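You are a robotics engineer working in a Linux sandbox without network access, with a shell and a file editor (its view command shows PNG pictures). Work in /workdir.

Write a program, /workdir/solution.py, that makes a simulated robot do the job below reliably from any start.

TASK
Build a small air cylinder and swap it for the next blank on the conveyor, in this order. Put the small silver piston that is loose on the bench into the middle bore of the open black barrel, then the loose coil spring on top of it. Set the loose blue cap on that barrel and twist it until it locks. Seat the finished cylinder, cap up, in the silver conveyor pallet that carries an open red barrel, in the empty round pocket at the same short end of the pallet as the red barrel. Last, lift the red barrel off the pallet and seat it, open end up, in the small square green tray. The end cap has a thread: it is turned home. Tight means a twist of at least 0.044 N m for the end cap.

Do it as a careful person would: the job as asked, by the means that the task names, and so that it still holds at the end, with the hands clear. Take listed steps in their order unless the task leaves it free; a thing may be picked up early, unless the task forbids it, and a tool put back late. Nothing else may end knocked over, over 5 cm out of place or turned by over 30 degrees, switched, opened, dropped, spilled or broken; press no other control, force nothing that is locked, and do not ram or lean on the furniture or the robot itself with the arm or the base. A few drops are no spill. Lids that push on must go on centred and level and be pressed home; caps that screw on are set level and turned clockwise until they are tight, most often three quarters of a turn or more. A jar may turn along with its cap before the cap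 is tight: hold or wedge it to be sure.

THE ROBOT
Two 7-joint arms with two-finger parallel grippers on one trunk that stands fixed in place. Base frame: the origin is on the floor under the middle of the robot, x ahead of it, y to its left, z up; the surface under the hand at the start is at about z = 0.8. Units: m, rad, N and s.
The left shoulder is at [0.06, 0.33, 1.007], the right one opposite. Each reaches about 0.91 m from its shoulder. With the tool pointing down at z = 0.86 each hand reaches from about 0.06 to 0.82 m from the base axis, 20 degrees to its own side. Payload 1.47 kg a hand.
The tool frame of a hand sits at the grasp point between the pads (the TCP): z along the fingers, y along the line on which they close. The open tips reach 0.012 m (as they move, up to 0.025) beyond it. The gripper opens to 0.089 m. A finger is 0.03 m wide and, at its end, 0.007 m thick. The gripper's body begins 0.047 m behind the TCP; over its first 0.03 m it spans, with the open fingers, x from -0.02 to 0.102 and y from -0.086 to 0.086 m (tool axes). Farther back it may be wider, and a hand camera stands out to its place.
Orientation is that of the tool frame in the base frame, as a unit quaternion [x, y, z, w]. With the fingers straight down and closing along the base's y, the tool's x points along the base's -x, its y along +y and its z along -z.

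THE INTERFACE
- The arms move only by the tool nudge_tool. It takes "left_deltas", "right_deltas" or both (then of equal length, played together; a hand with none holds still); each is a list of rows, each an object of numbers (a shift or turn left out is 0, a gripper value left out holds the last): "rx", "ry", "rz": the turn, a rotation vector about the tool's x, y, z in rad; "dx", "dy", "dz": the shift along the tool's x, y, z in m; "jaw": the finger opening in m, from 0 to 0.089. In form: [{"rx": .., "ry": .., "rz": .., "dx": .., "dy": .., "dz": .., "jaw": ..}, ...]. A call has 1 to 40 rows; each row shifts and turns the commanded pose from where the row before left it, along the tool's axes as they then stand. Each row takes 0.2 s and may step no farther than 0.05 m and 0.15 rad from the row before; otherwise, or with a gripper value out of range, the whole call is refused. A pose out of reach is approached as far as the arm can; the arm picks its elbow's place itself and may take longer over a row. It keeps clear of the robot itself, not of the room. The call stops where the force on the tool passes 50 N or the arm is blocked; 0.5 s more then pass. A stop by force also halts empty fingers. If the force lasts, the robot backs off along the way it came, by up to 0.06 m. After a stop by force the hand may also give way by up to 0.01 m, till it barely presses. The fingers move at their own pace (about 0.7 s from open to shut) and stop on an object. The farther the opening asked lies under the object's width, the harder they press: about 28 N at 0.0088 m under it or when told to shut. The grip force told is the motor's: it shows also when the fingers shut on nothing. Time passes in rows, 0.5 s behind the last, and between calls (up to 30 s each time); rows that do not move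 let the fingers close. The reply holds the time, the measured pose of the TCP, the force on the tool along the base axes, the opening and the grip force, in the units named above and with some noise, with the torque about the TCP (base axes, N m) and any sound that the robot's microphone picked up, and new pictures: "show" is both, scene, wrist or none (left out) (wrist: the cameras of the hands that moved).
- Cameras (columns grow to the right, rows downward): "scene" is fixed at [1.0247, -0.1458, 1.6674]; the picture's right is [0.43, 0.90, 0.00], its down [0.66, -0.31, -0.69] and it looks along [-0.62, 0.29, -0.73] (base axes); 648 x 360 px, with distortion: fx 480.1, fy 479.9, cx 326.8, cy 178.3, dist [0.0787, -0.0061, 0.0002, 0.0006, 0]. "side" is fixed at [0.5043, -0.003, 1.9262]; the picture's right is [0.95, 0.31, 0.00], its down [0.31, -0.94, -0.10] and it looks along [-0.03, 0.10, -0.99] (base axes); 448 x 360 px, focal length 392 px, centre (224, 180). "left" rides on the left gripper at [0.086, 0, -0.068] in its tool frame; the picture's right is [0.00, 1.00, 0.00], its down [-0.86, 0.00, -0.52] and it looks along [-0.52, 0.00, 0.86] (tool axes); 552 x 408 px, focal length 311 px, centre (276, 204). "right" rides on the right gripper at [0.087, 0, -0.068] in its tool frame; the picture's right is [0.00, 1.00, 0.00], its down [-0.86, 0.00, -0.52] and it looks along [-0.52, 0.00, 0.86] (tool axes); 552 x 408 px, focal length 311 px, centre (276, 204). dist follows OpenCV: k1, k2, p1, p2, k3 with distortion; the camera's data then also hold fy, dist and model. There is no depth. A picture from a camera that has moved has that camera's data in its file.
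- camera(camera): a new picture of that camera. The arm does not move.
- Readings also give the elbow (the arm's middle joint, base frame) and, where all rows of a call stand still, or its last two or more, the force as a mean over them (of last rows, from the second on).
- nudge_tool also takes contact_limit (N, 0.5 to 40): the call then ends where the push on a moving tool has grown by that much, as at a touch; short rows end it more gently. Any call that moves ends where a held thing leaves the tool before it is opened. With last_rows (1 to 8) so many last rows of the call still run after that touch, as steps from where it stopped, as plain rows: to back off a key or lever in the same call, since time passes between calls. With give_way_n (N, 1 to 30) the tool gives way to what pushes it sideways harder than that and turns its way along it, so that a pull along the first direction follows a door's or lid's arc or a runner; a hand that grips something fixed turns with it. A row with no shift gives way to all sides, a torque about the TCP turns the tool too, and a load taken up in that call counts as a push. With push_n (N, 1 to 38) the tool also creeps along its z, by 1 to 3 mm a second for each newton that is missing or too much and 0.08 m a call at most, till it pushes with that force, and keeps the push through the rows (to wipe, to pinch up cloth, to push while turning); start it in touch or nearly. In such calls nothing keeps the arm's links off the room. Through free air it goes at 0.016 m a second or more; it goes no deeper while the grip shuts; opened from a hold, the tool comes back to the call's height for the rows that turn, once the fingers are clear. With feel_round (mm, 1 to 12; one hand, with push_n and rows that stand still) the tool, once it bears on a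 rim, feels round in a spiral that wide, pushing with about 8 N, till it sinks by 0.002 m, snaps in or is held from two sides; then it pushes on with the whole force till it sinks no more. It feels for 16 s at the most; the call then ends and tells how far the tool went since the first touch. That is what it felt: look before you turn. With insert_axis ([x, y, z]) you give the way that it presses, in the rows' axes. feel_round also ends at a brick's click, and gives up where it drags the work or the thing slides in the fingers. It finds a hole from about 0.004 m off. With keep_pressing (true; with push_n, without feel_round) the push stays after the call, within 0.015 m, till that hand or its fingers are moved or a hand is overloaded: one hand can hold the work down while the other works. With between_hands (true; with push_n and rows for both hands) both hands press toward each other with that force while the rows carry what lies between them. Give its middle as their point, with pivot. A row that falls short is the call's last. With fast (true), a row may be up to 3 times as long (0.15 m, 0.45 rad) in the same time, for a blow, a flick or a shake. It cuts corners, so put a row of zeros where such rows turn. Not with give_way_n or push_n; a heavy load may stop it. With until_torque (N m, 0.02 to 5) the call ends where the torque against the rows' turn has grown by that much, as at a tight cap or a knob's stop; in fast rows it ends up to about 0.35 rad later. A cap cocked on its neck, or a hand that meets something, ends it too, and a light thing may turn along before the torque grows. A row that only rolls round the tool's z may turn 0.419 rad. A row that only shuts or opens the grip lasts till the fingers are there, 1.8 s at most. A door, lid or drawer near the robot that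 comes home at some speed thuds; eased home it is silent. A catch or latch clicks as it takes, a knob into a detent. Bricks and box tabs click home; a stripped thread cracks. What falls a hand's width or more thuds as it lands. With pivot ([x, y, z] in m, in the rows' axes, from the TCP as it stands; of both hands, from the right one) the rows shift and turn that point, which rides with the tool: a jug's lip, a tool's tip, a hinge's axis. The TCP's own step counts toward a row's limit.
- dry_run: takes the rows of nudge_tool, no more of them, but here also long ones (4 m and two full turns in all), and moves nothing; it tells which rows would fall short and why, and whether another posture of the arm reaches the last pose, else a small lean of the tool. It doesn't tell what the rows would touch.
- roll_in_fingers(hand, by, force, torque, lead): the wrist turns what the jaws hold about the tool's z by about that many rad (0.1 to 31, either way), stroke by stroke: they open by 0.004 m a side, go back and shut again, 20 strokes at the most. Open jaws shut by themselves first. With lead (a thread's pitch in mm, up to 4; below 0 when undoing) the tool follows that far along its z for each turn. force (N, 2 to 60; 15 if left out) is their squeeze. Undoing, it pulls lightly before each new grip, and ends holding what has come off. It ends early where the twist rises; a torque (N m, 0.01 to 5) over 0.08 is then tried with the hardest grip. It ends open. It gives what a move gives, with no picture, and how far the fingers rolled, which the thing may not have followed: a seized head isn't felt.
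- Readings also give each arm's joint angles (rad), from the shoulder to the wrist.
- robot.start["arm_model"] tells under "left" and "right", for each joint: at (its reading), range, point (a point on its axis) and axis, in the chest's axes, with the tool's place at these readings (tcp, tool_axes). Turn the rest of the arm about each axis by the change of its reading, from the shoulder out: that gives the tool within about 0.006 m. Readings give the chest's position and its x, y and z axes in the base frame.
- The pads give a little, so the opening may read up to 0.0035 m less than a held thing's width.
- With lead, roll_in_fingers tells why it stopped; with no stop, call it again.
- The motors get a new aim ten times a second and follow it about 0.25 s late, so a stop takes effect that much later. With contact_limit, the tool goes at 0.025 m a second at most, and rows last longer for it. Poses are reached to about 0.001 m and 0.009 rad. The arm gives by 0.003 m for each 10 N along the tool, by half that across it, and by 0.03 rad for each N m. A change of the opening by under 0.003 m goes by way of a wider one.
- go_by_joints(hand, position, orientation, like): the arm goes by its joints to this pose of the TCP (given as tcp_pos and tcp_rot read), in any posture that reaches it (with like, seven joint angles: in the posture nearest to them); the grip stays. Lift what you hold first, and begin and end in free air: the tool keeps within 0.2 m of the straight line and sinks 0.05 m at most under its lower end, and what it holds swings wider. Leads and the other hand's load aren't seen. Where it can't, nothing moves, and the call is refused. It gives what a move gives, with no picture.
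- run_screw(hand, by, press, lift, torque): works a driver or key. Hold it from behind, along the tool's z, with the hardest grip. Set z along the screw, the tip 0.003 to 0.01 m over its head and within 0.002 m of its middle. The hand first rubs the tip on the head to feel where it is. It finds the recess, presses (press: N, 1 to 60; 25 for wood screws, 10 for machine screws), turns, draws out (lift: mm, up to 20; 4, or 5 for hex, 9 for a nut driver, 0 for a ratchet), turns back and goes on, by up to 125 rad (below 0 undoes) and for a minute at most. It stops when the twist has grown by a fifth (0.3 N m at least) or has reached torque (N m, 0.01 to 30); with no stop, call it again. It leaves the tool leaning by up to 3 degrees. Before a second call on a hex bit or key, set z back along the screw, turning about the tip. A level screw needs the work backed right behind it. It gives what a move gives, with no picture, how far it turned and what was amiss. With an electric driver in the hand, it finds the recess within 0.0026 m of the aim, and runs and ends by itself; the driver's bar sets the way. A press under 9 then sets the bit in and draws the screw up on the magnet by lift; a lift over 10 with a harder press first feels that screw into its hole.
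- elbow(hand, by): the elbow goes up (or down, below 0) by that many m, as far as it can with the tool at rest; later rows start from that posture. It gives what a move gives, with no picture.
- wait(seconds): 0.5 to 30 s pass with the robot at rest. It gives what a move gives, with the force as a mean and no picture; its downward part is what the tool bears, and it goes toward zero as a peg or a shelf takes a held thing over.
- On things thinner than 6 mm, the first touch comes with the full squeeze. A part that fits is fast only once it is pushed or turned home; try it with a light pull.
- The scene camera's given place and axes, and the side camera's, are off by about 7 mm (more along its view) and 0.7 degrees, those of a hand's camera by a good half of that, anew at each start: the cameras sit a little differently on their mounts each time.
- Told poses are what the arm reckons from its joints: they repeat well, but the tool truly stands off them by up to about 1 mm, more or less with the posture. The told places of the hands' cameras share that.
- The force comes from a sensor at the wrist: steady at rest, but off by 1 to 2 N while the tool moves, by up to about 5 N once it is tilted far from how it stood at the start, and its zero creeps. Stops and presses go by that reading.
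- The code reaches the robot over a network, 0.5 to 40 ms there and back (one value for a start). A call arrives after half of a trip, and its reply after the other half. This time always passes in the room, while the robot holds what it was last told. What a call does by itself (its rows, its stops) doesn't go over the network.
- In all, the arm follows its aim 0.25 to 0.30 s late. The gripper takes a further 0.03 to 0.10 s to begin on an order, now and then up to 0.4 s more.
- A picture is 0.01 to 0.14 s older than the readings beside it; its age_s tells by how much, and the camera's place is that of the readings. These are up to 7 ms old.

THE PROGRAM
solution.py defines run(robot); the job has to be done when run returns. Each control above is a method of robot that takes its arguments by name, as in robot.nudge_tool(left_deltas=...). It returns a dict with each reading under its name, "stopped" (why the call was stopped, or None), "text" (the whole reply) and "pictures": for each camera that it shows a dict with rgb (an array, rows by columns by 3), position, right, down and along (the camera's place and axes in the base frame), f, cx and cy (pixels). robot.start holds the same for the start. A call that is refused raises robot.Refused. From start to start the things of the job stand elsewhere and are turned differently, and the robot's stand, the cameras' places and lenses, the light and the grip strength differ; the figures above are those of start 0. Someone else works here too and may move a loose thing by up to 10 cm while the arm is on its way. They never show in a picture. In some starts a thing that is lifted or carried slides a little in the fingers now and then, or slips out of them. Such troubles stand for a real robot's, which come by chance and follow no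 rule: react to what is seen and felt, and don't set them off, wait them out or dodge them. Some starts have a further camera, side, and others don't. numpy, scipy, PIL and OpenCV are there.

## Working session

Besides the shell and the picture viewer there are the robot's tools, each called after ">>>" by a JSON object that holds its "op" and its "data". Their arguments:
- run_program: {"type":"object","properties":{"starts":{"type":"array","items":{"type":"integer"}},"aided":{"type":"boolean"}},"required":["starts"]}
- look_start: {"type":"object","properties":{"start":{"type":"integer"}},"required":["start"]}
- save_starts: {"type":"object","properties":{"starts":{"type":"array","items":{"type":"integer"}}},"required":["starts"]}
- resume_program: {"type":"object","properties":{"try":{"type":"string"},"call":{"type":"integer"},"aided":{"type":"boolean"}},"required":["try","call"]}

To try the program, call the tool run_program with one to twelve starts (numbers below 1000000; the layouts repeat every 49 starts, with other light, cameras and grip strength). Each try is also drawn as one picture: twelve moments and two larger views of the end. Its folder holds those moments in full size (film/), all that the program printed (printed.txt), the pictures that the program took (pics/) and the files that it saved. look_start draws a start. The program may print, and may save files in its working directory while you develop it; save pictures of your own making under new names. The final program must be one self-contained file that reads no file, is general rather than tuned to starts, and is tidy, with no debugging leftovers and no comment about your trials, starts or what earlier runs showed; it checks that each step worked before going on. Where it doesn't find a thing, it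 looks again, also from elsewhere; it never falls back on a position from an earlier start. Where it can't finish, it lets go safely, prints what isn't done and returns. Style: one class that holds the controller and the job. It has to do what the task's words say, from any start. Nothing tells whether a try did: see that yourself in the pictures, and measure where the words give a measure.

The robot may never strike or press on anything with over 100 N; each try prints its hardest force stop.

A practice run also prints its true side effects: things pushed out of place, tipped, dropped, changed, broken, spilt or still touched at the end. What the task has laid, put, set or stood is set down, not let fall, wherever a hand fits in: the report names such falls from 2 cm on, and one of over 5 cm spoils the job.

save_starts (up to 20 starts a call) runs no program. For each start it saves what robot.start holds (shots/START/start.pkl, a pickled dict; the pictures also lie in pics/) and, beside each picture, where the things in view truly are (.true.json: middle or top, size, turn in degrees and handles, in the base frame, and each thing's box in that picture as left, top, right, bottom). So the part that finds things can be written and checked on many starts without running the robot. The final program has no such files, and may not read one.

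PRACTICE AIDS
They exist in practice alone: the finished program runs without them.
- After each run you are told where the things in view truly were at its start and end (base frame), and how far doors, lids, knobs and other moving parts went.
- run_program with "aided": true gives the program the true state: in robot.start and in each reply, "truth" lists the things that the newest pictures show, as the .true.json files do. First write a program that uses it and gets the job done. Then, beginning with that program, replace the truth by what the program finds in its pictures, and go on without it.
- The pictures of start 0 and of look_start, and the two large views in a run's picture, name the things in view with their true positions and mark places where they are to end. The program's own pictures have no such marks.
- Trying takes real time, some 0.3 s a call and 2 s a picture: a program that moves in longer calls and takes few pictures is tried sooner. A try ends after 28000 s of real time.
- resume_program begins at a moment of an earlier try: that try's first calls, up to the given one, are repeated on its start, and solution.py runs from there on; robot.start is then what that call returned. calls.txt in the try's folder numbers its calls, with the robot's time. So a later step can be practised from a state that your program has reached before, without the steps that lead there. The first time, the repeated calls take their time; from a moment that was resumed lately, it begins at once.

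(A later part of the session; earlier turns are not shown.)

```bash
cd /workdir; sed -n 780,1110p dev/main.py
```

```text
        return found

    def roomiest(self, place, width, swings):
        """Of these swings, the first that keeps the fingers clear of whatever the last picture shows near a place."""
        costs = [clutter(self.view, place, width, self.stance(place, swing)) for swing in swings]
        return next(swing for swing, cost in zip(swings, costs) if cost < min(costs) + 0.03)

    def way_is_free(self, start, end):
        """Looks whether the bench is bare between two things."""
        middle = (start + end) / 2
        swing = np.degrees(np.arctan2(*(end - start)[1::-1]) + np.pi / 2 - self.bearing(middle)) * SIDE[self.hand]
        view = self.look_at(middle, self.facing(middle, 50 + (swing - 50) % 180), 0.24, slant=0.3)
        return crowding(view, start, end) < 0.5

    # Handling

    def held_base(self):
        at, axes = self.pose()
        return at + axes @ self.held.point

    def follow_slide(self):
        """Looks whether the held thing has slid in the fingers; under an upright tool it slides straight down.
        Its rounded edges make it seem a little farther off than it is."""
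        if self.held.thing.slack:
            view, base = self.look(), self.held_base()
            seen, score = fit([view], self.held.thing, base - 0.004 * UP, 0.008, True)
            slide = seen + 0.013 * (view.origin - seen) - base
            if score > 0.5 and -0.018 < slide[2] < -0.002:
                self.held.point += self.pose()[1].T @ slide * [self.tilt > 0, 0, 1]

    def touch(self, place, axes, jaw=TIPS_TOGETHER, above=0.008):
        """Feels with the fingertips for a surface; tells how far it is above the place where it is expected."""
        top = self.tips_on(place, axes, jaw)
        self.travel(top + above * UP, axes, jaw)
        return self.pose()[0][2] - top[2] if self.lower(above + 0.006, 2) else -np.inf

    def feel_top(self, thing, place):
        """Touches a thing's rim on two sides; tells how much higher the thing stands than at this place."""
        rise = self.touch(place + thing.height * UP, self.stance(place), jaw=thing.width - 0.01, above=0.014)
        self.lift(0.01)
        return rise

    def grip(self, thing, place, swing, depth, lean=0.0):
        """Shuts the fingers on a thing, with their tips `depth` under its top."""
        axes, wide = self.stance(place, swing, lean), thing.width + 0.01
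        goal = self.tips_on(place + (thing.height - depth) * UP, axes, thing.width)
        self.travel(goal + (depth + 0.03) * UP, axes, wide)
        if self.move(goal, step=0.003, rest=1, contact_limit=3):
            raise RuntimeError(f'the fingers met something on the way to the {thing.name}')
        self.set_jaw(max(thing.width - 0.011, 0.001))
        if not -0.004 < self.reading[self.hand + '_opening'] - thing.width < 0.002:
            self.open_and_leave(wide)
            raise RuntimeError(f'the fingers missed the {thing.name}')
        at, now = self.pose()
        self.last_seen[thing.name] = self.last_held[thing.name] = place
        self.strikes = []
        self.held = SimpleNamespace(thing=thing, swing=swing, point=now.T @ (place - at) * [1, 0, 1])
        self.places.pop(thing.name, None)

    def pick(self, thing):
        """Grips a thing and lifts it just clear."""
        place = self.locate(thing)
        swings = np.roll((0, -30, 30) if self.tilt else (0, 30, 60, 90, 120, 150), -self.attempt)
        self.grip(thing, place, self.roomiest(place, thing.width, swings), thing.depth)
        if place[2] < BENCH + 0.002:
            self.depot = place
        self.lift(0.01 if thing in (*SILVER, CAP) else 0.02)

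    def open_and_leave(self, jaw):
        self.set_jaw(jaw)
        self.lift(0.035)

    def release(self):
        thing, self.held = self.held.thing, None
        self.last_held[thing.name] = self.pose()[0]
        self.open_and_leave(thing.width + 0.008)

    def set_down(self):
        self.lower(0.022, 5)
        self.places[self.held.thing.name] = np.r_[self.held_base()[:2], BENCH]
        self.release()

    def put_down(self):
        """Sets the held thing down on the spot of the bench that was cleared last."""
        axes = self.stance(self.depot, self.held.swing)
        self.travel(self.depot + 0.015 * UP - axes @ self.held.point, axes)
        self.set_down()

    def stand_up(self, thing, place, top):
        """Takes a toppled part, tips it up and lets it settle; a silver one is taken by its foot, with a corner of
        the fingertips. A part that points the wrong way for the wrist is only turned round."""
        swing = np.degrees(np.arctan2(-top[1], -top[0]) - self.bearing(place)) * SIDE[self.hand] % 360
        backward = not 50 < swing < 310
        if backward:
            top, swing = -top, (swing + 180) % 360
        width, beside, gap = (0.0155, 0.015 - thing.height / 2, 0.0015) if thing in SILVER else (thing.width, 0, 0.005)
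        self.grip(part(thing.name, width=width, height=width), place + beside * top * LEVEL, swing - 70, width - gap,
                  lean=-0.14)
        middle = self.pose()[1].T @ (place + width / 2 * UP - self.pose()[0])
        self.depot = place
        self.lift(0.01)
        wrists = {swing: place - 0.25 * self.facing(place, swing, 1.1)[:, 2] for swing in range(240, 300, 15)}
        aside = next((swing for swing, wrist in wrists.items() if np.hypot(*wrist[:2]) > 0.15), 300)
        for swing, tilt in [(70, -0.14)] if backward and thing is not SPRING else [(aside, 0.0), (aside, 1.1)]:
            if self.move(self.goal[self.hand][0], self.facing(place, swing, tilt), contact_limit=8):
                raise RuntimeError(f'there is no room to stand the {thing.name} up')
        at, axes = self.pose()
        self.set_down()
        self.places[thing.name] = np.r_[(at + axes @ middle)[:2], BENCH]
        self.unwind()

    def bring(self, thing, target):
        """Takes a thing to just over its target, skimming the bench where the way is free; returns that place."""
        place, start = self.find(target), self.find(thing)
        if flat_distance(start, place) > 0.04:
            place = self.locate(target)
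        skim = target is BARREL and flat_distance(start, place) > 0.07 and self.way_is_free(start, place)
        self.pick(thing)
        self.offered, axes = thing, self.stance(place, self.held.swing)
        at, goal = self.goal[self.hand][0], place + (target.height + 0.01 + thing.slack) * UP - axes @ self.held.point
        if skim:
            beside = goal + (at - goal) * 0.065 / flat_distance(at, goal)
            self.sweep(np.r_[beside[:2], at[2]], axes, step=0.022)
            self.sweep(np.r_[beside[:2], goal[2]])
        (self.go if skim else self.travel)(goal, axes)
        self.follow_slide()
        if self.lower(self.held_base()[2] - place[2] - target.height - 0.003, 3, step=0.0025):
            self.lift(0.003)
        return place

    def centre(self, place, axes):
        """Brings the held thing's base over a place. The arm's places come in steps of about a millimetre, so
        the last of the miss is taken out by leaning the tool."""
        goal = place - axes @ self.held.point
        goal[2] = self.goal[self.hand][0][2]
        if flat_distance(self.held_base(), place) > 0.0015 or angle_between(self.goal[self.hand][1], axes) > 0.03:
            self.go(goal, axes)
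        for _ in range(6):
            base, (goal, goal_axes) = self.held_base(), self.goal[self.hand]
            miss = (place - base) * LEVEL
            if np.linalg.norm(miss) < 0.00025:
                return
            leaned = turn(np.cross(miss, UP) / (goal - base)[2]) @ goal_axes
            if angle_between(leaned, axes) < 0.025:
                self.sweep(goal, leaned, rest=2)
            else:
                self.sweep(goal + miss + (goal_axes - axes) @ self.held.point * LEVEL, axes, rest=2)

    def insert(self, rim, sink, trials, force):
        """Tries the held thing on the middle of a `rim` till it goes more than `sink` past it; tells whether it did.
        A trial is a further swing and a shift, as a complex number in the tool's x and y. A thing that has slid
        in the fingers bears sooner, so the hand's highest stop so far also counts as being on the rim."""
        highest = (rim + self.pose()[0] - self.held_base())[2]
        clear = 0.003 if self.held.thing in SILVER else 2 * sink + 0.0025
        for swing, shift in trials:
            axes = self.stance(rim, self.held.swing + swing)
            self.centre(rim + shift.real * np.cross(UP, axes[:, 1]) + shift.imag * axes[:, 1], axes)
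            if not self.lower(self.held_base()[2] - rim[2] + 2 * sink + 0.008, force):
                break
            self.follow_slide()
            height = self.pose()[0][2]
            if min(height - highest, self.held_base()[2] - rim[2]) < -sink:
                return True
            highest = max(highest, height)
            self.lift(highest + clear - height)
        return False

    # The job

    def in_bore(self, thing):
        """Feels that nothing stands on the barrel, and looks whether the thing shows bright in its black sleeve."""
        barrel = self.locate(BARREL)
        rise = self.touch(barrel + BARREL.height * UP, self.stance(barrel), jaw=0.003, above=0.028)
        if rise > 0.004:
            self.places[thing.name] = barrel + (BARREL.height + rise - thing.height) * UP
            return False
        barrel = self.locate(BARREL)
        return glint(self.view, barrel, *thing.shows) - glint(self.view, barrel, 0.0105, 0.023) > 0.5

    def load(self, thing):
        """Puts the piston or the spring into the barrel's bore, as far as the fingers can follow it."""
        if self.offered is not thing or thing.name in self.places or not self.in_bore(thing):
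            self.offered = None
            self.use_hand_for(BARREL, thing)
            barrel = self.bring(thing, BARREL)
            if not self.insert(barrel + 0.0245 * UP, 0.004, [(0, shift) for shift in 0.0003 * SPIRAL], 3.5):
                raise RuntimeError(f'the {thing.name} did not go into the bore')
            self.release()
            if not self.in_bore(thing):
                raise RuntimeError(f'the {thing.name} is not in the bore')
        self.loose.remove(thing)

    def cap_is_on(self):
        """Looks whether the cap lies on the barrel; one that is far off its middle is noted to be picked anew."""
        barrel = self.find(BARREL)
        place = self.examine(CYLINDER, barrel)
        if place is not None and flat_distance(place, barrel) > 0.0045:
            self.places[CAP.name] = place + BARREL.height * UP
        return place is not None and CAP.name not in self.places

    def lay_cap(self, barrel):
        self.centre(barrel, self.stance(barrel, self.held.swing))
        if not self.lower(0.012, 2.5):
            raise self.miss(BARREL)
        self.release()

    def square_cap(self):
        """Squeezes cap and barrel from two sides: being equally wide, both move to the fingers' middle."""
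        for swing in (90, 0):
            barrel = self.find(BARREL)
            self.grip(CYLINDER, barrel, swing, 0.009)
            at, axes = self.pose()
            self.places[BARREL.name] = barrel + axes[:, 1] * LEVEL * ((at + 0.018 * axes[:, 2] - barrel) @ axes[:, 1])
            self.release()

    def cap_rise(self):
        """Feels how far the cap stands above where it is when tight."""
        barrel = self.find(BARREL)
        return self.touch(barrel + CYLINDER.height * UP, self.stance(barrel))

    def set_cap(self):
        """Lays the cap on the barrel and tries one heading after another, till its three lugs drop into the
        notches. For that it is held by its very rim, so that the fingers stay above the barrel."""
        if self.offered is not CAP or not self.cap_is_on():
            self.use_hand_for(BARREL, CAP)
            self.lay_cap(self.bring(CAP, BARREL))
            if not self.cap_is_on():
                raise RuntimeError('the cap does not lie on the barrel')
        self.square_cap()
        rise = self.cap_rise()
        if rise > 0.0021:
            base = self.find(BARREL) + (CYLINDER.height - CAP.height + rise) * UP
            self.grip(CAP, base, 0, 0.0035)
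            self.lift(0.006)
            if not self.insert(base, 0.0017, [(swing, 0) for swing in (24, 48, 72, 96, 108, 84, 60, 36, 12, 0)], 2.5):
                self.lay_cap(base)
                raise RuntimeError('the cap did not find the notches')
            self.release()
            rise = self.cap_rise()
        if abs(rise) > 0.0021:
            raise RuntimeError('the cap does not sit in the barrel')
        self.places[CYLINDER.name] = self.places.pop(BARREL.name)

    def twist(self, rows, push):
        """Presses on the cap and turns it clockwise; tells how far it went, if its resistance stopped it."""
        before = self.pose()[1]
        stopped = self.nudge([STILL] * 6 + [{'rz': 0.035}] * rows, push_n=push, until_torque=0.09)
        return angle_between(before, self.pose()[1]) if stopped else np.inf

    def tighten(self):
        """Turns the cap home with the fingertips on its top, whose push also holds the barrel on the bench."""
        self.use_hand_for(CYLINDER)
        place = self.locate(CYLINDER)
        rise = self.touch(place + CYLINDER.height * UP, self.facing(place, 135 + 35 * SIDE[self.hand]))
        if rise < -0.003:
            raise self.miss(CYLINDER)
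        push = min(20 + 6 * self.attempt, 35)
        first, second = self.twist(34, push), self.twist(12, push)
        at, axes = self.pose()
        rise = (at - self.tips_on(place + CYLINDER.height * UP, axes, TIPS_TOGETHER))[2]
        self.places[CYLINDER.name] = np.r_[at[:2], BENCH]
        self.lift(0.03)
        if first == np.inf or second > 0.09 or rise > 0.0025 or (first < 0.2 and not self.attempt):
            raise RuntimeError('the cap is not tight yet')

    def seat(self, thing, target, floor):
        """Stands a thing on the floor of the pocket or the tray. One that is not then down in it is taken up again,
        so that the next attempt begins with it level on the bench."""
        self.use_hand_for(CYLINDER if target is POCKET else TRAY, BLANK, tilts=(0.0, 0.54, 0.75))
        place = self.bring(thing, target)
        trials = [(0, shift) for shift in 0.00055 * SPIRAL]
        if not self.insert(place + target.height * UP, (target.height - floor) / 2, trials, 4):
            raise RuntimeError(f'the {thing.name} did not go into the {target.name}')
        self.release()
        self.places[thing.name] = place + floor * UP
        off = self.locate(thing) - place
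        if np.hypot(*off[:2]) > 0.008 or abs(off[2] - floor) > 0.0017:
            self.miss(target)
            self.pick(thing)
            raise RuntimeError(f'the {thing.name} does not sit in the {target.name}')

    def recover(self):
        """Eases the hand off whatever it met, and sets down what it holds."""
        self.goal[self.hand] = self.pose()
        if self.strained:
            self.unwind()
        elif self.pose()[0][2] < BENCH + 0.22:
            self.move(self.pose()[0] + 0.01 * UP)
        if self.held:
            self.put_down()

    def complete(self, step):
        """Tries a step again and again, unless the hand keeps bumping into something; tells whether it has worked."""
        self.bumps = 0
        for self.attempt in range(ATTEMPTS):
            try:
                if self.attempt and self.hand:
                    self.recover()
                step()
                return True
            except (RuntimeError, self.robot.Refused) as trouble:
                print(f'Trouble: {trouble}.')
            if self.bumps > BUMPS:
                break
        return False

    def withdraw(self):
        """Sets down whatever is still held and takes the hand clear."""
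        if self.held:
            self.put_down()
        if self.hand:
            self.park()

    def run(self):
        steps = {'putting the piston into the barrel': lambda: self.load(PISTON),
                 'putting the spring on the piston': lambda: self.load(SPRING),
                 'setting the cap on the barrel': self.set_cap,
                 'tightening the cap': self.tighten,
                 'seating the cylinder in the pallet': lambda: self.seat(CYLINDER, POCKET, 0.0),
                 'seating the red barrel in the tray': lambda: self.seat(BLANK, TRAY, 0.004)}
        left = list(steps)
        while left and self.complete(steps[left[0]]):
            left.pop(0)
        self.complete(self.withdraw)
        print('Not done: ' + '; '.join(left) + '.' if left else 'The job is done.')


def run(robot):
    CylinderJob(robot).run()
```

```bash
cd /workdir; cp dev/main.py solution.py && python -m py_compile solution.py && grep -n '#' solution.py; grep -rhoE "[^.]*passed its limit[^.]*" runs/04[0-5] --include=*.txt | sed 's/[0-9.]\+/N/g' | sort | uniq -c | sort -rn | head; ls runs | tail -3
```

```text
51:# Geometry
80:# Pictures
443:    # Moving
593:    # Looking
794:    # Handling
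947:    # The job
045_start94
045_start95
045_start99grep: runs/04[0-5]: No such file or directory
```

```bash
cd /workdir; ls runs/045_start94; grep -rhoE ".{0,60}passed its limit.{0,30}" runs/045_* runs/044_* runs/041_* 2>/dev/null | sed 's/[0-9.]\+/N/g' | sort | uniq -c | sort -rn | head; grep -rh "stopped" runs/044_*/printed.txt | sed 's/[0-9.]\+/N/g' | cut -c1-150| sort | uniq -c | sort -rn | head
```

```text
calls.txt
film
film.png
log.pkl
pics
printed.txt
say.txt
solution.py
      7 N N stopped in row N (left hand): the force on the tool passed its limit at N N (the readings are fro
      1 N N stopped in row N (right hand): the force on the tool passed its limit at N N (the readings are fro
```

>>> {"op": "run_program", "data": {"starts": [100,101,102,103,104,105,106,107,108,109,110,111], "aided": false}}

```text
start 100: the program ran to its end; ended at 464 s after 311 calls; force stops 0; side effects: none; picture: runs/046_start100/film.png
truly, at the start (base frame, m): small piston middle [0.439, 0.017, 0.811], turned 80.0 degrees; barrel black top [0.416, -0.062, 0.802], turned 36.0 degrees; coil spring middle [0.336, -0.036, 0.808], turned -86.0 degrees; narrow-bore barrel middle [0.416, -0.062, 0.812], turned 73.0 degrees; pallet 07 front left pocket top [0.711, 0.274, 0.965], turned -90.0 degrees; wide-bore barrel middle [0.711, 0.208, 0.977], turned -80.0 degrees; green sample tray top [0.553, -0.208, 0.804], turned -36.0 degrees
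truly, at the end (base frame, m): small piston middle [0.711, 0.274, 0.978], turned 109.0 degrees; barrel black top [0.71, 0.274, 0.967], turned 73.0 degrees; narrow-bore barrel middle [0.71, 0.274, 0.977], turned 110.0 degrees; pallet 07 front left pocket top [0.711, 0.274, 0.965], turned -90.0 degrees; wide-bore barrel middle [0.553, -0.207, 0.816], turned -117.0 degrees; green sample tray top [0.553, -0.208, 0.804], turned -36.0 degrees
truly, parts that move: left data plug front screw turns from 0 (shut) to 720 (open) degrees: 0 at the start, 0 to 0 on the way, 0 at the end; breaker box door turns from 0 (shut) to 100 (open) degrees: 0 at the start, 0 to 0 on the way, 0 at the end; belt start button slides from 0 (shut) to 3 (open) mm: -0 at the start, -0 to -0 on the way, -0 at the end; right data plug front screw turns from 0 (shut) to 720 (open) degrees: 0 at the start, 0 to 0 on the way, 0 at the end; main switch turns from 0 (shut) to 90 (open) degrees: 90 at the start, 90 to 90 on the way, 90 at the end; belt stop button slides from 0 (shut) to 3 (open) mm: -0 at the start, -0 to -0 on the way, -0 at the end; belt direction switch turns from 0 (shut) to 90 (open) degrees: 0 at the start, 0 to 0 on the way, 0 at the end; left data plug back screw turns from 0 (shut) to 720 (open) degrees: 0 at the start, 0 to 0 on the way, 0 at the end
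Trouble: that is the spring, not the piston.
The job is done.

start 101: the program ran to its end; ended at 565 s after 380 calls; force stops 0; side effects: none; picture: runs/046_start101/film.png
truly, at the start (base frame, m): small piston middle [0.535, -0.057, 0.811], turned -7.0 degrees; barrel black top [0.425, 0.002, 0.802], turned -27.0 degrees; coil spring middle [0.373, 0.028, 0.808], turned -106.0 degrees; narrow-bore barrel middle [0.425, 0.002, 0.812], turned 10.0 degrees; pallet 07 front left pocket top [0.761, 0.274, 0.965], turned -90.0 degrees; wide-bore barrel middle [0.761, 0.208, 0.977], turned -80.0 degrees; green sample tray top [0.631, -0.143, 0.804], turned -57.0 degrees
truly, at the end (base frame, m): small piston middle [0.761, 0.274, 0.978], turned 10.0 degrees; barrel black top [0.76, 0.274, 0.967], turned 1.0 degrees; narrow-bore barrel middle [0.76, 0.274, 0.977], turned 38.0 degrees; pallet 07 front left pocket top [0.761, 0.274, 0.965], turned -90.0 degrees; wide-bore barrel middle [0.631, -0.143, 0.816], turned -110.0 degrees; green sample tray top [0.631, -0.143, 0.804], turned -57.0 degrees
truly, parts that move: cap feed button slides from 0 (shut) to 3 (open) mm: -0 at the start, -0 to -0 on the way, -0 at the end; spring feed button slides from 0 (shut) to 3 (open) mm: -0 at the start, -0 to -0 on the way, -0 at the end; left data plug front screw turns from 0 (shut) to 720 (open) degrees: 0 at the start, 0 to 0 on the way, 0 at the end; breaker box door turns from 0 (shut) to 100 (open) degrees: 0 at the start, 0 to 0 on the way, 0 at the end; circuit breaker turns from 0 (shut) to 50 (open) degrees: 50 at the start, 50 to 50 on the way, 50 at the end; belt start button slides from 0 (shut) to 3 (open) mm: -0 at the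 start, -0 to -0 on the way, -0 at the end; left data plug back screw turns from 0 (shut) to 720 (open) degrees: 0 at the start, 0 to 0 on the way, 0 at the end; main switch turns from 0 (shut) to 90 (open) degrees: 90 at the start, 90 to 90 on the way, 90 at the end
Trouble: that is the spring, not the piston.
Trouble: the fingers missed the cap.
Trouble: the cap does not lie on the barrel.
Trouble: the fingers missed the cap.
The job is done.

start 102: the program ran to its end; ended at 543 s after 348 calls; force stops 0; side effects: none; picture: runs/046_start102/film.png
truly, at the start (base frame, m): small piston middle [0.259, -0.201, 0.811], turned 147.0 degrees; barrel black top [0.498, -0.182, 0.802], turned -115.0 degrees; coil spring middle [0.319, -0.31, 0.808], turned 136.0 degrees; narrow-bore barrel middle [0.498, -0.182, 0.812], turned -78.0 degrees; pallet 07 front left pocket top [0.711, 0.274, 0.965], turned -90.0 degrees; wide-bore barrel middle [0.711, 0.208, 0.977], turned -80.0 degrees; green sample tray top [0.571, -0.031, 0.804], turned -177.0 degrees; end cap middle [0.347, -0.2, 0.804], turned -90.0 degrees
truly, at the end (base frame, m): barrel black top [0.71, 0.274, 0.967], turned -79.0 degrees; narrow-bore barrel middle [0.71, 0.274, 0.977], turned -42.0 degrees; pallet 07 front left pocket top [0.711, 0.274, 0.965], turned -90.0 degrees; wide-bore barrel middle [0.571, -0.032, 0.816], turned -105.0 degrees; green sample tray top [0.571, -0.031, 0.804], turned -177.0 degrees
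truly, parts that move: belt start button slides from 0 (shut) to 3 (open) mm: -0 at the start, -0 to -0 on the way, -0 at the end; main switch turns from 0 (shut) to 90 (open) degrees: 90 at the start, 90 to 90 on the way, 90 at the end; belt stop button slides from 0 (shut) to 3 (open) mm: -0 at the start, -0 to -0 on the way, -0 at the end; left data plug front screw turns from 0 (shut) to 720 (open) degrees: 0 at the start, 0 to 0 on the way, 0 at the end; right data plug front screw turns from 0 (shut) to 720 (open) degrees: 0 at the start, 0 to 0 on the way, 0 at the end; cap feed button slides from 0 (shut) to 3 (open) mm: -0 at the start, -0 to -0 on the way, -0 at the end; belt direction switch turns from 0 (shut) to 90 (open) degrees: 0 at the start, 0 to 0 on the way, 0 at the end; spring feed button slides from 0 (shut) to 3 (open) mm: -0 at the start, -0 to -0 on the way, -0 at the end
Trouble: the black barrel is not where it was seen.
Trouble: that is the spring, not the piston.
The job is done.

start 103: the program ran to its end; ended at 486 s after 330 calls; force stops 0; side effects: none; picture: runs/046_start103/film.png
truly, at the start (base frame, m): small piston middle [0.338, -0.231, 0.811], turned 13.0 degrees; barrel black top [0.489, -0.155, 0.802], turned -8.0 degrees; coil spring middle [0.449, -0.092, 0.808], turned 61.0 degrees; narrow-bore barrel middle [0.489, -0.155, 0.812], turned 29.0 degrees; pallet 07 front left pocket top [0.711, 0.224, 0.965], turned -90.0 degrees; wide-bore barrel middle [0.711, 0.158, 0.977], turned -80.0 degrees; green sample tray top [0.545, -0.073, 0.804], turned 38.0 degrees
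truly, at the end (base frame, m): small piston middle [0.711, 0.225, 0.978], turned 59.0 degrees; barrel black top [0.71, 0.224, 0.967], turned 28.0 degrees; narrow-bore barrel middle [0.71, 0.224, 0.977], turned 65.0 degrees; pallet 07 front left pocket top [0.711, 0.224, 0.965], turned -90.0 degrees; wide-bore barrel middle [0.545, -0.073, 0.816], turned -105.0 degrees; green sample tray top [0.545, -0.073, 0.804], turned 38.0 degrees; belt start button middle [0.555, -0.495, 0.854], slid to -0.0 (shut 0.0, open 0.003)
truly, parts that move: left data plug front screw turns from 0 (shut) to 720 (open) degrees: 0 at the start, 0 to 0 on the way, 0 at the end; belt start button slides from 0 (shut) to 3 (open) mm: -0 at the start, -0 to -0 on the way, -0 at the end; right data plug front screw turns from 0 (shut) to 720 (open) degrees: 0 at the start, 0 to 0 on the way, 0 at the end; main switch turns from 0 (shut) to 90 (open) degrees: 90 at the start, 90 to 90 on the way, 90 at the end; belt direction switch turns from 0 (shut) to 90 (open) degrees: 0 at the start, 0 to 0 on the way, 0 at the end; breaker box door turns from 0 (shut) to 100 (open) degrees: 0 at the start, 0 to 0 on the way, 0 at the end; belt stop button slides from 0 (shut) to 3 (open) mm: -0 at the start, -0 to -0 on the way, -0 at the end; right data plug back screw turns from 0 (shut) to 720 (open) degrees: 0 at the start, 0 to 0 on the way, 0 at the end
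Trouble: that is the spring, not the piston.
The job is done.

start 104: the program ran to its end; ended at 500 s after 339 calls; force stops 0; side effects: none; picture: runs/046_start104/film.png
truly, at the start (base frame, m): small piston middle [0.459, 0.087, 0.811], turned -99.0 degrees; barrel black top [0.358, 0.276, 0.802], turned -148.0 degrees; coil spring middle [0.447, 0.144, 0.808], turned -101.0 degrees; narrow-bore barrel middle [0.358, 0.276, 0.812], turned -111.0 degrees; pallet 07 front left pocket top [0.344, 0.732, 0.965], turned -45.0 degrees; wide-bore barrel middle [0.391, 0.685, 0.977], turned -35.0 degrees; green sample tray top [0.401, 0.479, 0.804], turned -108.0 degrees; end cap middle [0.518, 0.235, 0.804], turned -45.0 degrees
truly, at the end (base frame, m): small piston middle [0.344, 0.733, 0.978], turned -12.0 degrees; barrel black top [0.345, 0.732, 0.967], turned -86.0 degrees; narrow-bore barrel middle [0.345, 0.732, 0.977], turned -49.0 degrees; pallet 07 front left pocket top [0.344, 0.732, 0.965], turned -45.0 degrees; wide-bore barrel middle [0.402, 0.481, 0.817], turned -58.0 degrees; green sample tray top [0.401, 0.479, 0.804], turned -108.0 degrees; end cap middle [0.345, 0.732, 0.99], turned 71.0 degrees; workpiece pallet middle [0.407, 0.748, 0.951], turned -45.0 degrees; left data plug front screw middle [0.516, 0.531, 0.864], turned to 0.0 degrees (shut 0.0, open 720.0); left data plug middle [0.532, 0.548, 0.856], turned -45.0 degrees; green sample tray middle [0.401, 0.479, 0.805], turned -108.0 degrees
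truly, parts that move: circuit breaker turns from 0 (shut) to 50 (open) degrees: 50 at the start, 50 to 50 on the way, 50 at the end; breaker box door turns from 0 (shut) to 100 (open) degrees: 0 at the start, 0 to 0 on the way, 0 at the end; left data plug front screw turns from 0 (shut) to 720 (open) degrees: 0 at the start, 0 to 0 on the way, 0 at the end; belt start button slides from 0 (shut) to 3 (open) mm: -0 at the start, -0 to -0 on the way, -0 at the end; belt stop button slides from 0 (shut) to 3 (open) mm: -0 at the start, -0 to -0 on the way, -0 at the end; main switch turns from 0 (shut) to 90 (open) degrees: 90 at the start, 90 to 90 on the way, 90 at the end; right data plug front screw turns from 0 (shut) to 720 (open) degrees: 0 at the start, 0 to 0 on the way, 0 at the end; cap feed button slides from 0 (shut) to 3 (open) mm: -0 at the start, -0 to -0 on the way, -0 at the end
Trouble: that is the spring, not the piston.
The job is done.

start 105: the program ran to its end; ended at 454 s after 310 calls; force stops 0; side effects: none; picture: runs/046_start105/film.png
truly, at the start (base frame, m): small piston middle [0.422, -0.106, 0.811], turned 101.0 degrees; barrel black top [0.493, -0.2, 0.802], turned 10.0 degrees; coil spring middle [0.317, -0.267, 0.808], turned 28.0 degrees; narrow-bore barrel middle [0.493, -0.2, 0.812], turned 47.0 degrees; pallet 07 front left pocket top [0.761, 0.224, 0.965], turned -90.0 degrees; wide-bore barrel middle [0.761, 0.158, 0.977], turned -80.0 degrees; green sample tray top [0.591, -0.071, 0.804], turned -120.0 degrees
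truly, at the end (base frame, m): small piston middle [0.761, 0.224, 0.978], turned 126.0 degrees; barrel black top [0.76, 0.224, 0.967], turned 53.0 degrees; narrow-bore barrel middle [0.76, 0.224, 0.977], turned 90.0 degrees; pallet 07 front left pocket top [0.761, 0.224, 0.965], turned -90.0 degrees; wide-bore barrel middle [0.59, -0.071, 0.816], turned -105.0 degrees; green sample tray top [0.591, -0.071, 0.804], turned -120.0 degrees
truly, parts that move: left data plug front screw turns from 0 (shut) to 720 (open) degrees: 0 at the start, 0 to 0 on the way, 0 at the end; left data plug back screw turns from 0 (shut) to 720 (open) degrees: 0 at the start, 0 to 0 on the way, 0 at the end; belt start button slides from 0 (shut) to 3 (open) mm: -0 at the start, -0 to -0 on the way, -0 at the end; right data plug front screw turns from 0 (shut) to 720 (open) degrees: 0 at the start, 0 to 0 on the way, 0 at the end; breaker box door turns from 0 (shut) to 100 (open) degrees: 0 at the start, 0 to 0 on the way, 0 at the end; main switch turns from 0 (shut) to 90 (open) degrees: 90 at the start, 90 to 90 on the way, 90 at the end; circuit breaker turns from 0 (shut) to 50 (open) degrees: 50 at the start, 50 to 50 on the way, 50 at the end; belt stop button slides from 0 (shut) to 3 (open) mm: -0 at the start, -0 to -0 on the way, -0 at the end
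Trouble: the spring slipped out of the fingers.
The job is done.

start 106: the program ran to its end; ended at 463 s after 314 calls; force stops 0; side effects: none; picture: runs/046_start106/film.png
truly, at the start (base frame, m): small piston middle [0.306, -0.026, 0.811], turned -151.0 degrees; barrel black top [0.454, -0.137, 0.802], turned 110.0 degrees; coil spring middle [0.369, -0.075, 0.808], turned -102.0 degrees; narrow-bore barrel middle [0.454, -0.137, 0.812], turned 147.0 degrees; pallet 07 front left pocket top [0.711, 0.274, 0.965], turned -90.0 degrees; wide-bore barrel middle [0.711, 0.208, 0.977], turned -80.0 degrees; green sample tray top [0.544, -0.07, 0.804], turned 129.0 degrees; end cap middle [0.475, -0.2, 0.804], turned -90.0 degrees
truly, at the end (base frame, m): small piston middle [0.711, 0.274, 0.978], turned -136.0 degrees; barrel black top [0.71, 0.273, 0.967], turned 151.0 degrees; coil spring middle [0.711, 0.273, 0.98], turned -73.0 degrees; narrow-bore barrel middle [0.71, 0.273, 0.977], turned -172.0 degrees; pallet 07 front left pocket top [0.71, 0.274, 0.965], turned -90.0 degrees; wide-bore barrel middle [0.543, -0.071, 0.816], turned -109.0 degrees; green sample tray top [0.544, -0.07, 0.804], turned 129.0 degrees; cap feed button middle [0.555, -0.541, 0.854], slid to -0.0 (shut 0.0, open 0.003); spring feed button middle [0.555, -0.589, 0.854], slid to -0.0 (shut 0.0, open 0.003); belt stop button middle [0.555, -0.493, 0.854], slid to -0.0 (shut 0.0, open 0.003); belt start button middle [0.555, -0.445, 0.854], slid to -0.0 (shut 0.0, open 0.003)
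truly, parts that move: left data plug front screw turns from 0 (shut) to 720 (open) degrees: 0 at the start, 0 to 0 on the way, 0 at the end; left data plug back screw turns from 0 (shut) to 720 (open) degrees: 0 at the start, 0 to 0 on the way, 0 at the end; belt start button slides from 0 (shut) to 3 (open) mm: -0 at the start, -0 to -0 on the way, -0 at the end; right data plug front screw turns from 0 (shut) to 720 (open) degrees: 0 at the start, 0 to 0 on the way, 0 at the end; breaker box door turns from 0 (shut) to 100 (open) degrees: 0 at the start, 0 to 0 on the way, 0 at the end; main switch turns from 0 (shut) to 90 (open) degrees: 90 at the start, 90 to 90 on the way, 90 at the end; belt stop button slides from 0 (shut) to 3 (open) mm: -0 at the start, -0 to -0 on the way, -0 at the end; right data plug back screw turns from 0 (shut) to 720 (open) degrees: 0 at the start, 0 to 0 on the way, 0 at the end
Trouble: that is the spring, not the piston.
The job is done.

start 107: the program ran to its end; ended at 523 s after 321 calls; force stops 0; side effects: none; picture: runs/046_start107/film.png
truly, at the start (base frame, m): small piston middle [0.319, -0.275, 0.811], turned 99.0 degrees; barrel black top [0.32, 0.017, 0.802], turned -125.0 degrees; coil spring middle [0.468, -0.252, 0.808], turned 9.0 degrees; narrow-bore barrel middle [0.32, 0.017, 0.812], turned -88.0 degrees; pallet 07 front left pocket top [0.711, 0.274, 0.965], turned -90.0 degrees; wide-bore barrel middle [0.711, 0.208, 0.977], turned -80.0 degrees; green sample tray top [0.566, -0.061, 0.804], turned -53.0 degrees
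truly, at the end (base frame, m): barrel black top [0.71, 0.274, 0.967], turned -90.0 degrees; narrow-bore barrel middle [0.71, 0.274, 0.977], turned -53.0 degrees; pallet 07 front left pocket top [0.71, 0.274, 0.965], turned -90.0 degrees; wide-bore barrel middle [0.565, -0.063, 0.816], turned -107.0 degrees; green sample tray top [0.566, -0.061, 0.804], turned -53.0 degrees
truly, parts that move: breaker box door turns from 0 (shut) to 100 (open) degrees: 0 at the start, 0 to 0 on the way, 0 at the end; circuit breaker turns from 0 (shut) to 50 (open) degrees: 50 at the start, 50 to 50 on the way, 50 at the end; belt start button slides from 0 (shut) to 3 (open) mm: -0 at the start, -0 to -0 on the way, -0 at the end; belt stop button slides from 0 (shut) to 3 (open) mm: -0 at the start, -0 to -0 on the way, -0 at the end; left data plug front screw turns from 0 (shut) to 720 (open) degrees: 0 at the start, 0 to 0 on the way, 0 at the end; left data plug back screw turns from 0 (shut) to 720 (open) degrees: 0 at the start, 0 to 0 on the way, 0 at the end; main switch turns from 0 (shut) to 90 (open) degrees: 90 at the start, 90 to 90 on the way, 90 at the end; cap feed button slides from 0 (shut) to 3 (open) mm: -0 at the start, -0 to -0 on the way, -0 at the end
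Trouble: the cap is not tight yet.
The job is done.

start 108: the program ran to its end; ended at 1253 s after 761 calls; force stops 0; side effects: none; picture: runs/046_start108/film.png
truly, at the start (base frame, m): small piston middle [0.51, -0.211, 0.811], turned 97.0 degrees; barrel black top [0.442, 0.062, 0.802], turned 113.0 degrees; coil spring middle [0.453, -0.222, 0.808], turned -16.0 degrees; narrow-bore barrel middle [0.442, 0.062, 0.812], turned 150.0 degrees; pallet 07 front left pocket top [0.711, 0.324, 0.965], turned -90.0 degrees; wide-bore barrel middle [0.711, 0.258, 0.977], turned -80.0 degrees; green sample tray top [0.527, 0.05, 0.804], turned 85.0 degrees; end cap middle [0.43, -0.075, 0.804], turned -90.0 degrees
truly, at the end (base frame, m): small piston middle [0.711, 0.325, 0.978], turned 171.0 degrees; barrel black top [0.71, 0.325, 0.967], turned 141.0 degrees; coil spring middle [0.711, 0.325, 0.98], turned 39.0 degrees; narrow-bore barrel middle [0.71, 0.325, 0.977], turned 178.0 degrees; pallet 07 front left pocket top [0.711, 0.324, 0.965], turned -90.0 degrees; wide-bore barrel middle [0.527, 0.05, 0.816], turned -104.0 degrees; green sample tray top [0.527, 0.05, 0.804], turned 85.0 degrees; cap feed button middle [0.555, -0.491, 0.854], slid to -0.0 (shut 0.0, open 0.003); belt stop button middle [0.555, -0.443, 0.854], slid to -0.0 (shut 0.0, open 0.003); belt start button middle [0.555, -0.395, 0.854], slid to -0.0 (shut 0.0, open 0.003)
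truly, parts that move: spring feed button slides from 0 (shut) to 3 (open) mm: -0 at the start, -0 to -0 on the way, -0 at the end; cap feed button slides from 0 (shut) to 3 (open) mm: -0 at the start, -0 to -0 on the way, -0 at the end; belt stop button slides from 0 (shut) to 3 (open) mm: -0 at the start, -0 to -0 on the way, -0 at the end; left data plug front screw turns from 0 (shut) to 720 (open) degrees: 0 at the start, 0 to 0 on the way, 0 at the end; belt start button slides from 0 (shut) to 3 (open) mm: -0 at the start, -0 to -0 on the way, -0 at the end; main switch turns from 0 (shut) to 90 (open) degrees: 90 at the start, 90 to 90 on the way, 90 at the end; right data plug front screw turns from 0 (shut) to 720 (open) degrees: 0 at the start, 0 to 0 on the way, 0 at the end; right data plug back screw turns from 0 (shut) to 720 (open) degrees: 0 at the start, 0 to 0 on the way, 0 at the end
Trouble: that is the spring, not the piston.
Trouble: the fingers missed the piston.
Trouble: the fingers met something on the way to the piston.
Trouble: the piston is nowhere to be seen.
Trouble: the fingers missed the piston.
The job is done.

start 109: the program ran to its end; ended at 425 s after 280 calls; force stops 0; side effects: none; picture: runs/046_start109/film.png
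truly, at the start (base frame, m): small piston middle [0.423, -0.032, 0.811], turned 38.0 degrees; barrel black top [0.343, -0.153, 0.802], turned -163.0 degrees; coil spring middle [0.427, -0.348, 0.808], turned -71.0 degrees; narrow-bore barrel middle [0.343, -0.153, 0.812], turned -126.0 degrees; pallet 07 front left pocket top [0.711, 0.224, 0.965], turned -90.0 degrees; wide-bore barrel middle [0.711, 0.158, 0.977], turned -80.0 degrees; green sample tray top [0.535, -0.093, 0.804], turned -177.0 degrees; end cap middle [0.465, -0.25, 0.804], turned -90.0 degrees; relay module middle [0.635, -0.175, 0.821], turned -78.0 degrees; green sample tray middle [0.535, -0.093, 0.805], turned -177.0 degrees; belt start button middle [0.555, -0.495, 0.854], slid to -0.0 (shut 0.0, open 0.003)
truly, at the end (base frame, m): small piston middle [0.711, 0.224, 0.978], turned 80.0 degrees; barrel black top [0.71, 0.224, 0.967], turned -127.0 degrees; narrow-bore barrel middle [0.71, 0.224, 0.977], turned -90.0 degrees; pallet 07 front left pocket top [0.711, 0.224, 0.965], turned -90.0 degrees; wide-bore barrel middle [0.536, -0.092, 0.816], turned -108.0 degrees; green sample tray top [0.535, -0.093, 0.804], turned -177.0 degrees; belt stop button middle [0.555, -0.543, 0.854], slid to -0.0 (shut 0.0, open 0.003); belt start button middle [0.555, -0.495, 0.854], slid to -0.0 (shut 0.0, open 0.003)
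truly, parts that move: belt start button slides from 0 (shut) to 3 (open) mm: -0 at the start, -0 to -0 on the way, -0 at the end; breaker box door turns from 0 (shut) to 100 (open) degrees: 0 at the start, 0 to 0 on the way, 0 at the end; left data plug front screw turns from 0 (shut) to 720 (open) degrees: 0 at the start, 0 to 0 on the way, 0 at the end; belt stop button slides from 0 (shut) to 3 (open) mm: -0 at the start, -0 to -0 on the way, -0 at the end; right data plug front screw turns from 0 (shut) to 720 (open) degrees: 0 at the start, 0 to 0 on the way, 0 at the end; main switch turns from 0 (shut) to 90 (open) degrees: 90 at the start, 90 to 90 on the way, 90 at the end; belt direction switch turns from 0 (shut) to 90 (open) degrees: 0 at the start, 0 to 0 on the way, 0 at the end; cap feed button slides from 0 (shut) to 3 (open) mm: -0 at the start, -0 to -0 on the way, -0 at the end
Trouble: the cap is not tight yet.
The job is done.

start 110: the program ran to its end; ended at 521 s after 349 calls; force stops 0; side effects: none; picture: runs/046_start110/film.png
truly, at the start (base frame, m): small piston middle [0.449, -0.1, 0.811], turned -112.0 degrees; barrel black top [0.319, -0.016, 0.802], turned 48.0 degrees; coil spring middle [0.435, -0.248, 0.808], turned -130.0 degrees; narrow-bore barrel middle [0.319, -0.016, 0.812], turned 85.0 degrees; pallet 07 front left pocket top [0.711, 0.274, 0.965], turned -90.0 degrees; wide-bore barrel middle [0.711, 0.208, 0.977], turned -80.0 degrees; green sample tray top [0.583, 0.039, 0.804], turned -29.0 degrees; end cap middle [0.352, -0.2, 0.804], turned -90.0 degrees
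truly, at the end (base frame, m): small piston middle [0.712, 0.275, 0.978], turned -67.0 degrees; barrel black top [0.711, 0.275, 0.967], turned 93.0 degrees; narrow-bore barrel middle [0.711, 0.275, 0.977], turned 130.0 degrees; pallet 07 front left pocket top [0.711, 0.274, 0.965], turned -90.0 degrees; wide-bore barrel middle [0.583, 0.039, 0.816], turned -98.0 degrees; green sample tray top [0.583, 0.039, 0.804], turned -29.0 degrees
truly, parts that move: cap feed button slides from 0 (shut) to 3 (open) mm: -0 at the start, -0 to -0 on the way, -0 at the end; spring feed button slides from 0 (shut) to 3 (open) mm: -0 at the start, -0 to -0 on the way, -0 at the end; belt stop button slides from 0 (shut) to 3 (open) mm: -0 at the start, -0 to -0 on the way, -0 at the end; belt start button slides from 0 (shut) to 3 (open) mm: -0 at the start, -0 to -0 on the way, -0 at the end; circuit breaker turns from 0 (shut) to 50 (open) degrees: 50 at the start, 50 to 50 on the way, 50 at the end; breaker box door turns from 0 (shut) to 100 (open) degrees: 0 at the start, 0 to 0 on the way, 0 at the end; left data plug front screw turns from 0 (shut) to 720 (open) degrees: 0 at the start, 0 to 0 on the way, 0 at the end; main switch turns from 0 (shut) to 90 (open) degrees: 90 at the start, 90 to 90 on the way, 90 at the end
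The job is done.

start 111: the program ran to its end; ended at 471 s after 307 calls; force stops 0; side effects: none; picture: runs/046_start111/film.png
truly, at the start (base frame, m): small piston middle [0.462, -0.031, 0.811], turned -114.0 degrees; barrel black top [0.483, -0.13, 0.802], turned -153.0 degrees; coil spring middle [0.32, 0.003, 0.808], turned 6.0 degrees; narrow-bore barrel middle [0.483, -0.13, 0.812], turned -116.0 degrees; pallet 07 front left pocket top [0.761, 0.274, 0.965], turned -90.0 degrees; wide-bore barrel middle [0.761, 0.208, 0.977], turned -80.0 degrees; green sample tray top [0.567, -0.234, 0.804], turned 48.0 degrees; end cap middle [0.428, -0.2, 0.804], turned -90.0 degrees
truly, at the end (base frame, m): barrel black top [0.76, 0.274, 0.967], turned -123.0 degrees; narrow-bore barrel middle [0.76, 0.274, 0.977], turned -86.0 degrees; pallet 07 front left pocket top [0.761, 0.274, 0.965], turned -90.0 degrees; wide-bore barrel middle [0.567, -0.235, 0.816], turned -118.0 degrees; green sample tray top [0.567, -0.234, 0.804], turned 48.0 degrees
truly, parts that move: left data plug front screw turns from 0 (shut) to 720 (open) degrees: 0 at the start, 0 to 0 on the way, 0 at the end; breaker box door turns from 0 (shut) to 100 (open) degrees: 0 at the start, 0 to 0 on the way, 0 at the end; belt start button slides from 0 (shut) to 3 (open) mm: -0 at the start, -0 to -0 on the way, -0 at the end; right data plug front screw turns from 0 (shut) to 720 (open) degrees: 0 at the start, 0 to 0 on the way, 0 at the end; main switch turns from 0 (shut) to 90 (open) degrees: 90 at the start, 90 to 90 on the way, 90 at the end; belt stop button slides from 0 (shut) to 3 (open) mm: -0 at the start, -0 to -0 on the way, -0 at the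 end; circuit breaker turns from 0 (shut) to 50 (open) degrees: 50 at the start, 50 to 50 on the way, 50 at the end; right data plug back screw turns from 0 (shut) to 720 (open) degrees: 0 at the start, 0 to 0 on the way, 0 at the end
Trouble: the cap is not tight yet.
The job is done.
```

View /workdir/runs/046_start108/film.png

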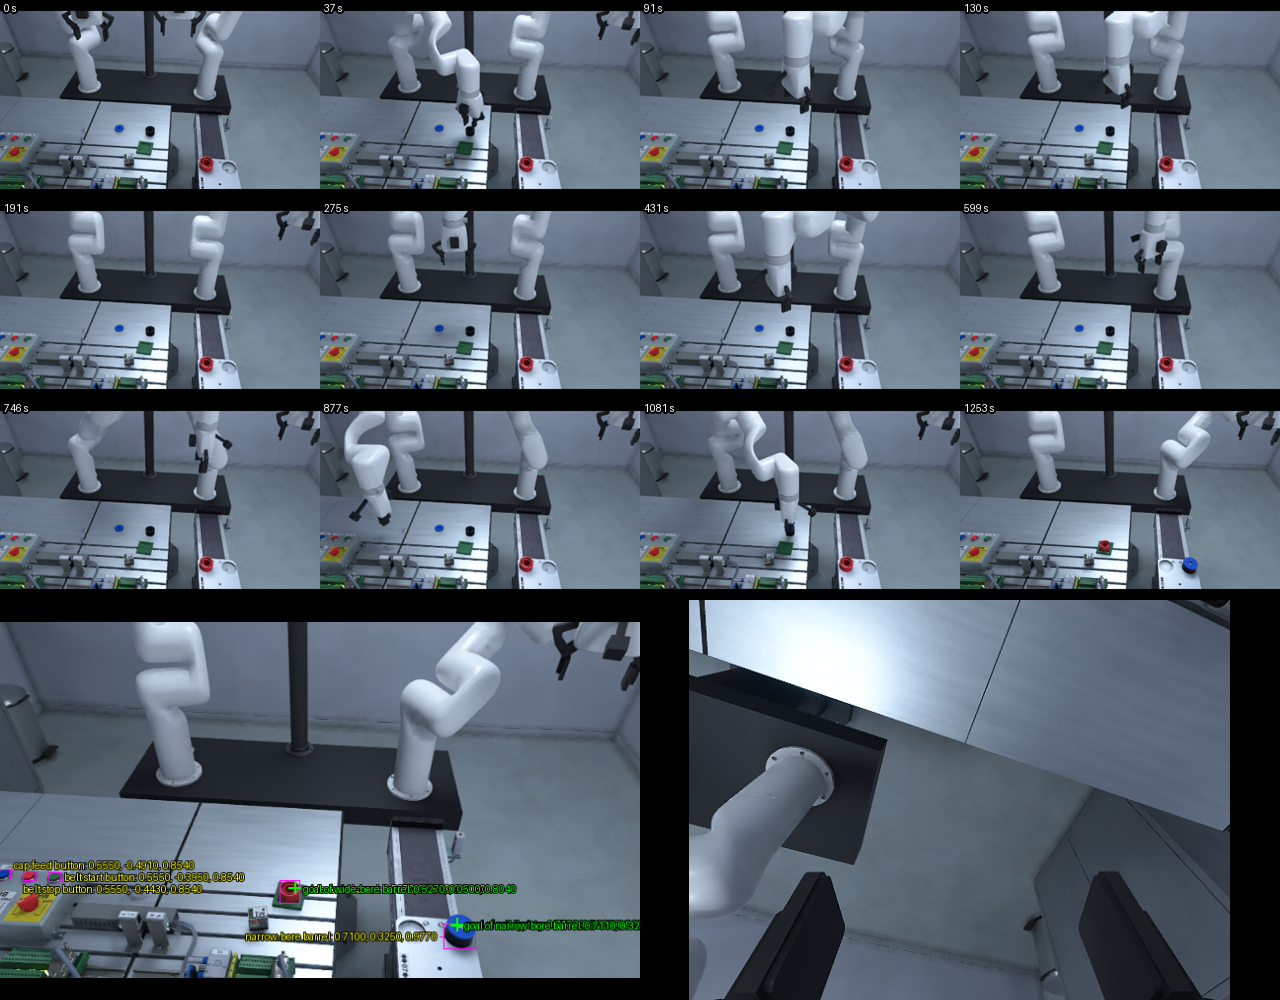

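```bash
cd /workdir; ls runs/046_start108 runs/046_start108/film; ls runs/046_start108/pics | wc -l; head -c 1500 runs/046_start108/calls.txt; echo; cat runs/046_start108/say.txt | head -c 600; cat dev/sheet.py
```

```text
runs/046_start108:
calls.txt
film
film.png
pics
printed.txt
solution.py

runs/046_start108/film:
00_0s.png
01_37s.png
02_91s.png
03_130s.png
04_191s.png
05_275s.png
06_431s.png
07_599s.png
08_746s.png
09_877s.png
10_1081s.png
11_1253s.png
448
1 5.2 s nudge_tool
2 7.1 s nudge_tool
3 7.1 s camera
4 10.6 s nudge_tool
5 10.6 s camera
6 15.3 s nudge_tool
7 19.2 s nudge_tool
8 19.2 s camera
9 21.5 s nudge_tool
10 22.8 s nudge_tool
11 22.8 s camera
12 24.3 s nudge_tool
13 24.3 s camera
14 26.9 s nudge_tool
15 28.0 s nudge_tool
16 28.0 s camera
17 30.6 s nudge_tool
18 31.7 s nudge_tool
19 31.7 s camera
20 33.2 s nudge_tool
21 33.2 s camera
22 37.0 s nudge_tool
23 38.1 s nudge_tool
24 42.1 s nudge_tool
25 42.8 s nudge_tool
26 43.6 s nudge_tool
27 44.3 s nudge_tool
28 45.4 s nudge_tool
29 49.2 s nudge_tool
30 49.9 s nudge_tool
31 50.6 s nudge_tool
32 51.9 s nudge_tool
33 51.9 s camera
34 53.6 s nudge_tool
35 58.1 s nudge_tool
36 59.3 s nudge_tool
37 59.3 s camera
38 60.0 s nudge_tool
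39 63.8 s nudge_tool
40 64.9 s nudge_tool
41 64.9 s camera
42 65.6 s nudge_tool
43 68.6 s nudge_tool
44 69.7 s nudge_tool
45 70.8 s nudge_tool
46 70.8 s camera
47 71.6 s nudge_tool
48 72.7 s nudge_tool
49 74.4 s nudge_tool
50 74.4 s camera
51 77.3 s nudge_tool
52 77.3 s camera
53 78.7 s nudge_tool
54 78.7 s camera
55 80.2 s nudge_tool
56 84.2 s nudge_tool
57 87.9 s nudge_tool
58 91.3 s nudge_tool
59 91.3 s camera
60 94.9 s nudge_tool
61 96.2 s nudge_tool
62 96.3 s camera
63 97.8 s nudge_tool
64 97.8 s camera
65 100.3 s nudge_tool
66 101.5 s nudge_tool
67 101.5 s camera
68 104.0 s nudge_tool
69 104.0 s camera
70 105.5 s nudge_tool
71 105.6 s camera
72 109.7 s nudge_tool
73 110.8 s nudge_tool
74 114.3 s nudge_tool
75 115.0 s nudge_tool
76 115.7 s
import pickle,sys,numpy as np,cv2
cam=sys.argv[1]; ss=[int(x) for x in sys.argv[3:]]
ims=[]
for s in ss:
    d=pickle.load(open(f'shots/{s}/start.pkl','rb'))
    im=d['pictures'][cam]['rgb'][:,:,::-1].copy()
    cv2.putText(im,str(s),(5,20),0,0.7,(0,255,255),2); ims.append(im)
n=3
while len(ims)%n: ims.append(ims[0]*0)
cv2.imwrite(sys.argv[2],np.vstack([np.hstack(ims[i:i+n]) for i in range(0,len(ims),n)]))cat: runs/046_start108/say.txt: No such file or directory
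```

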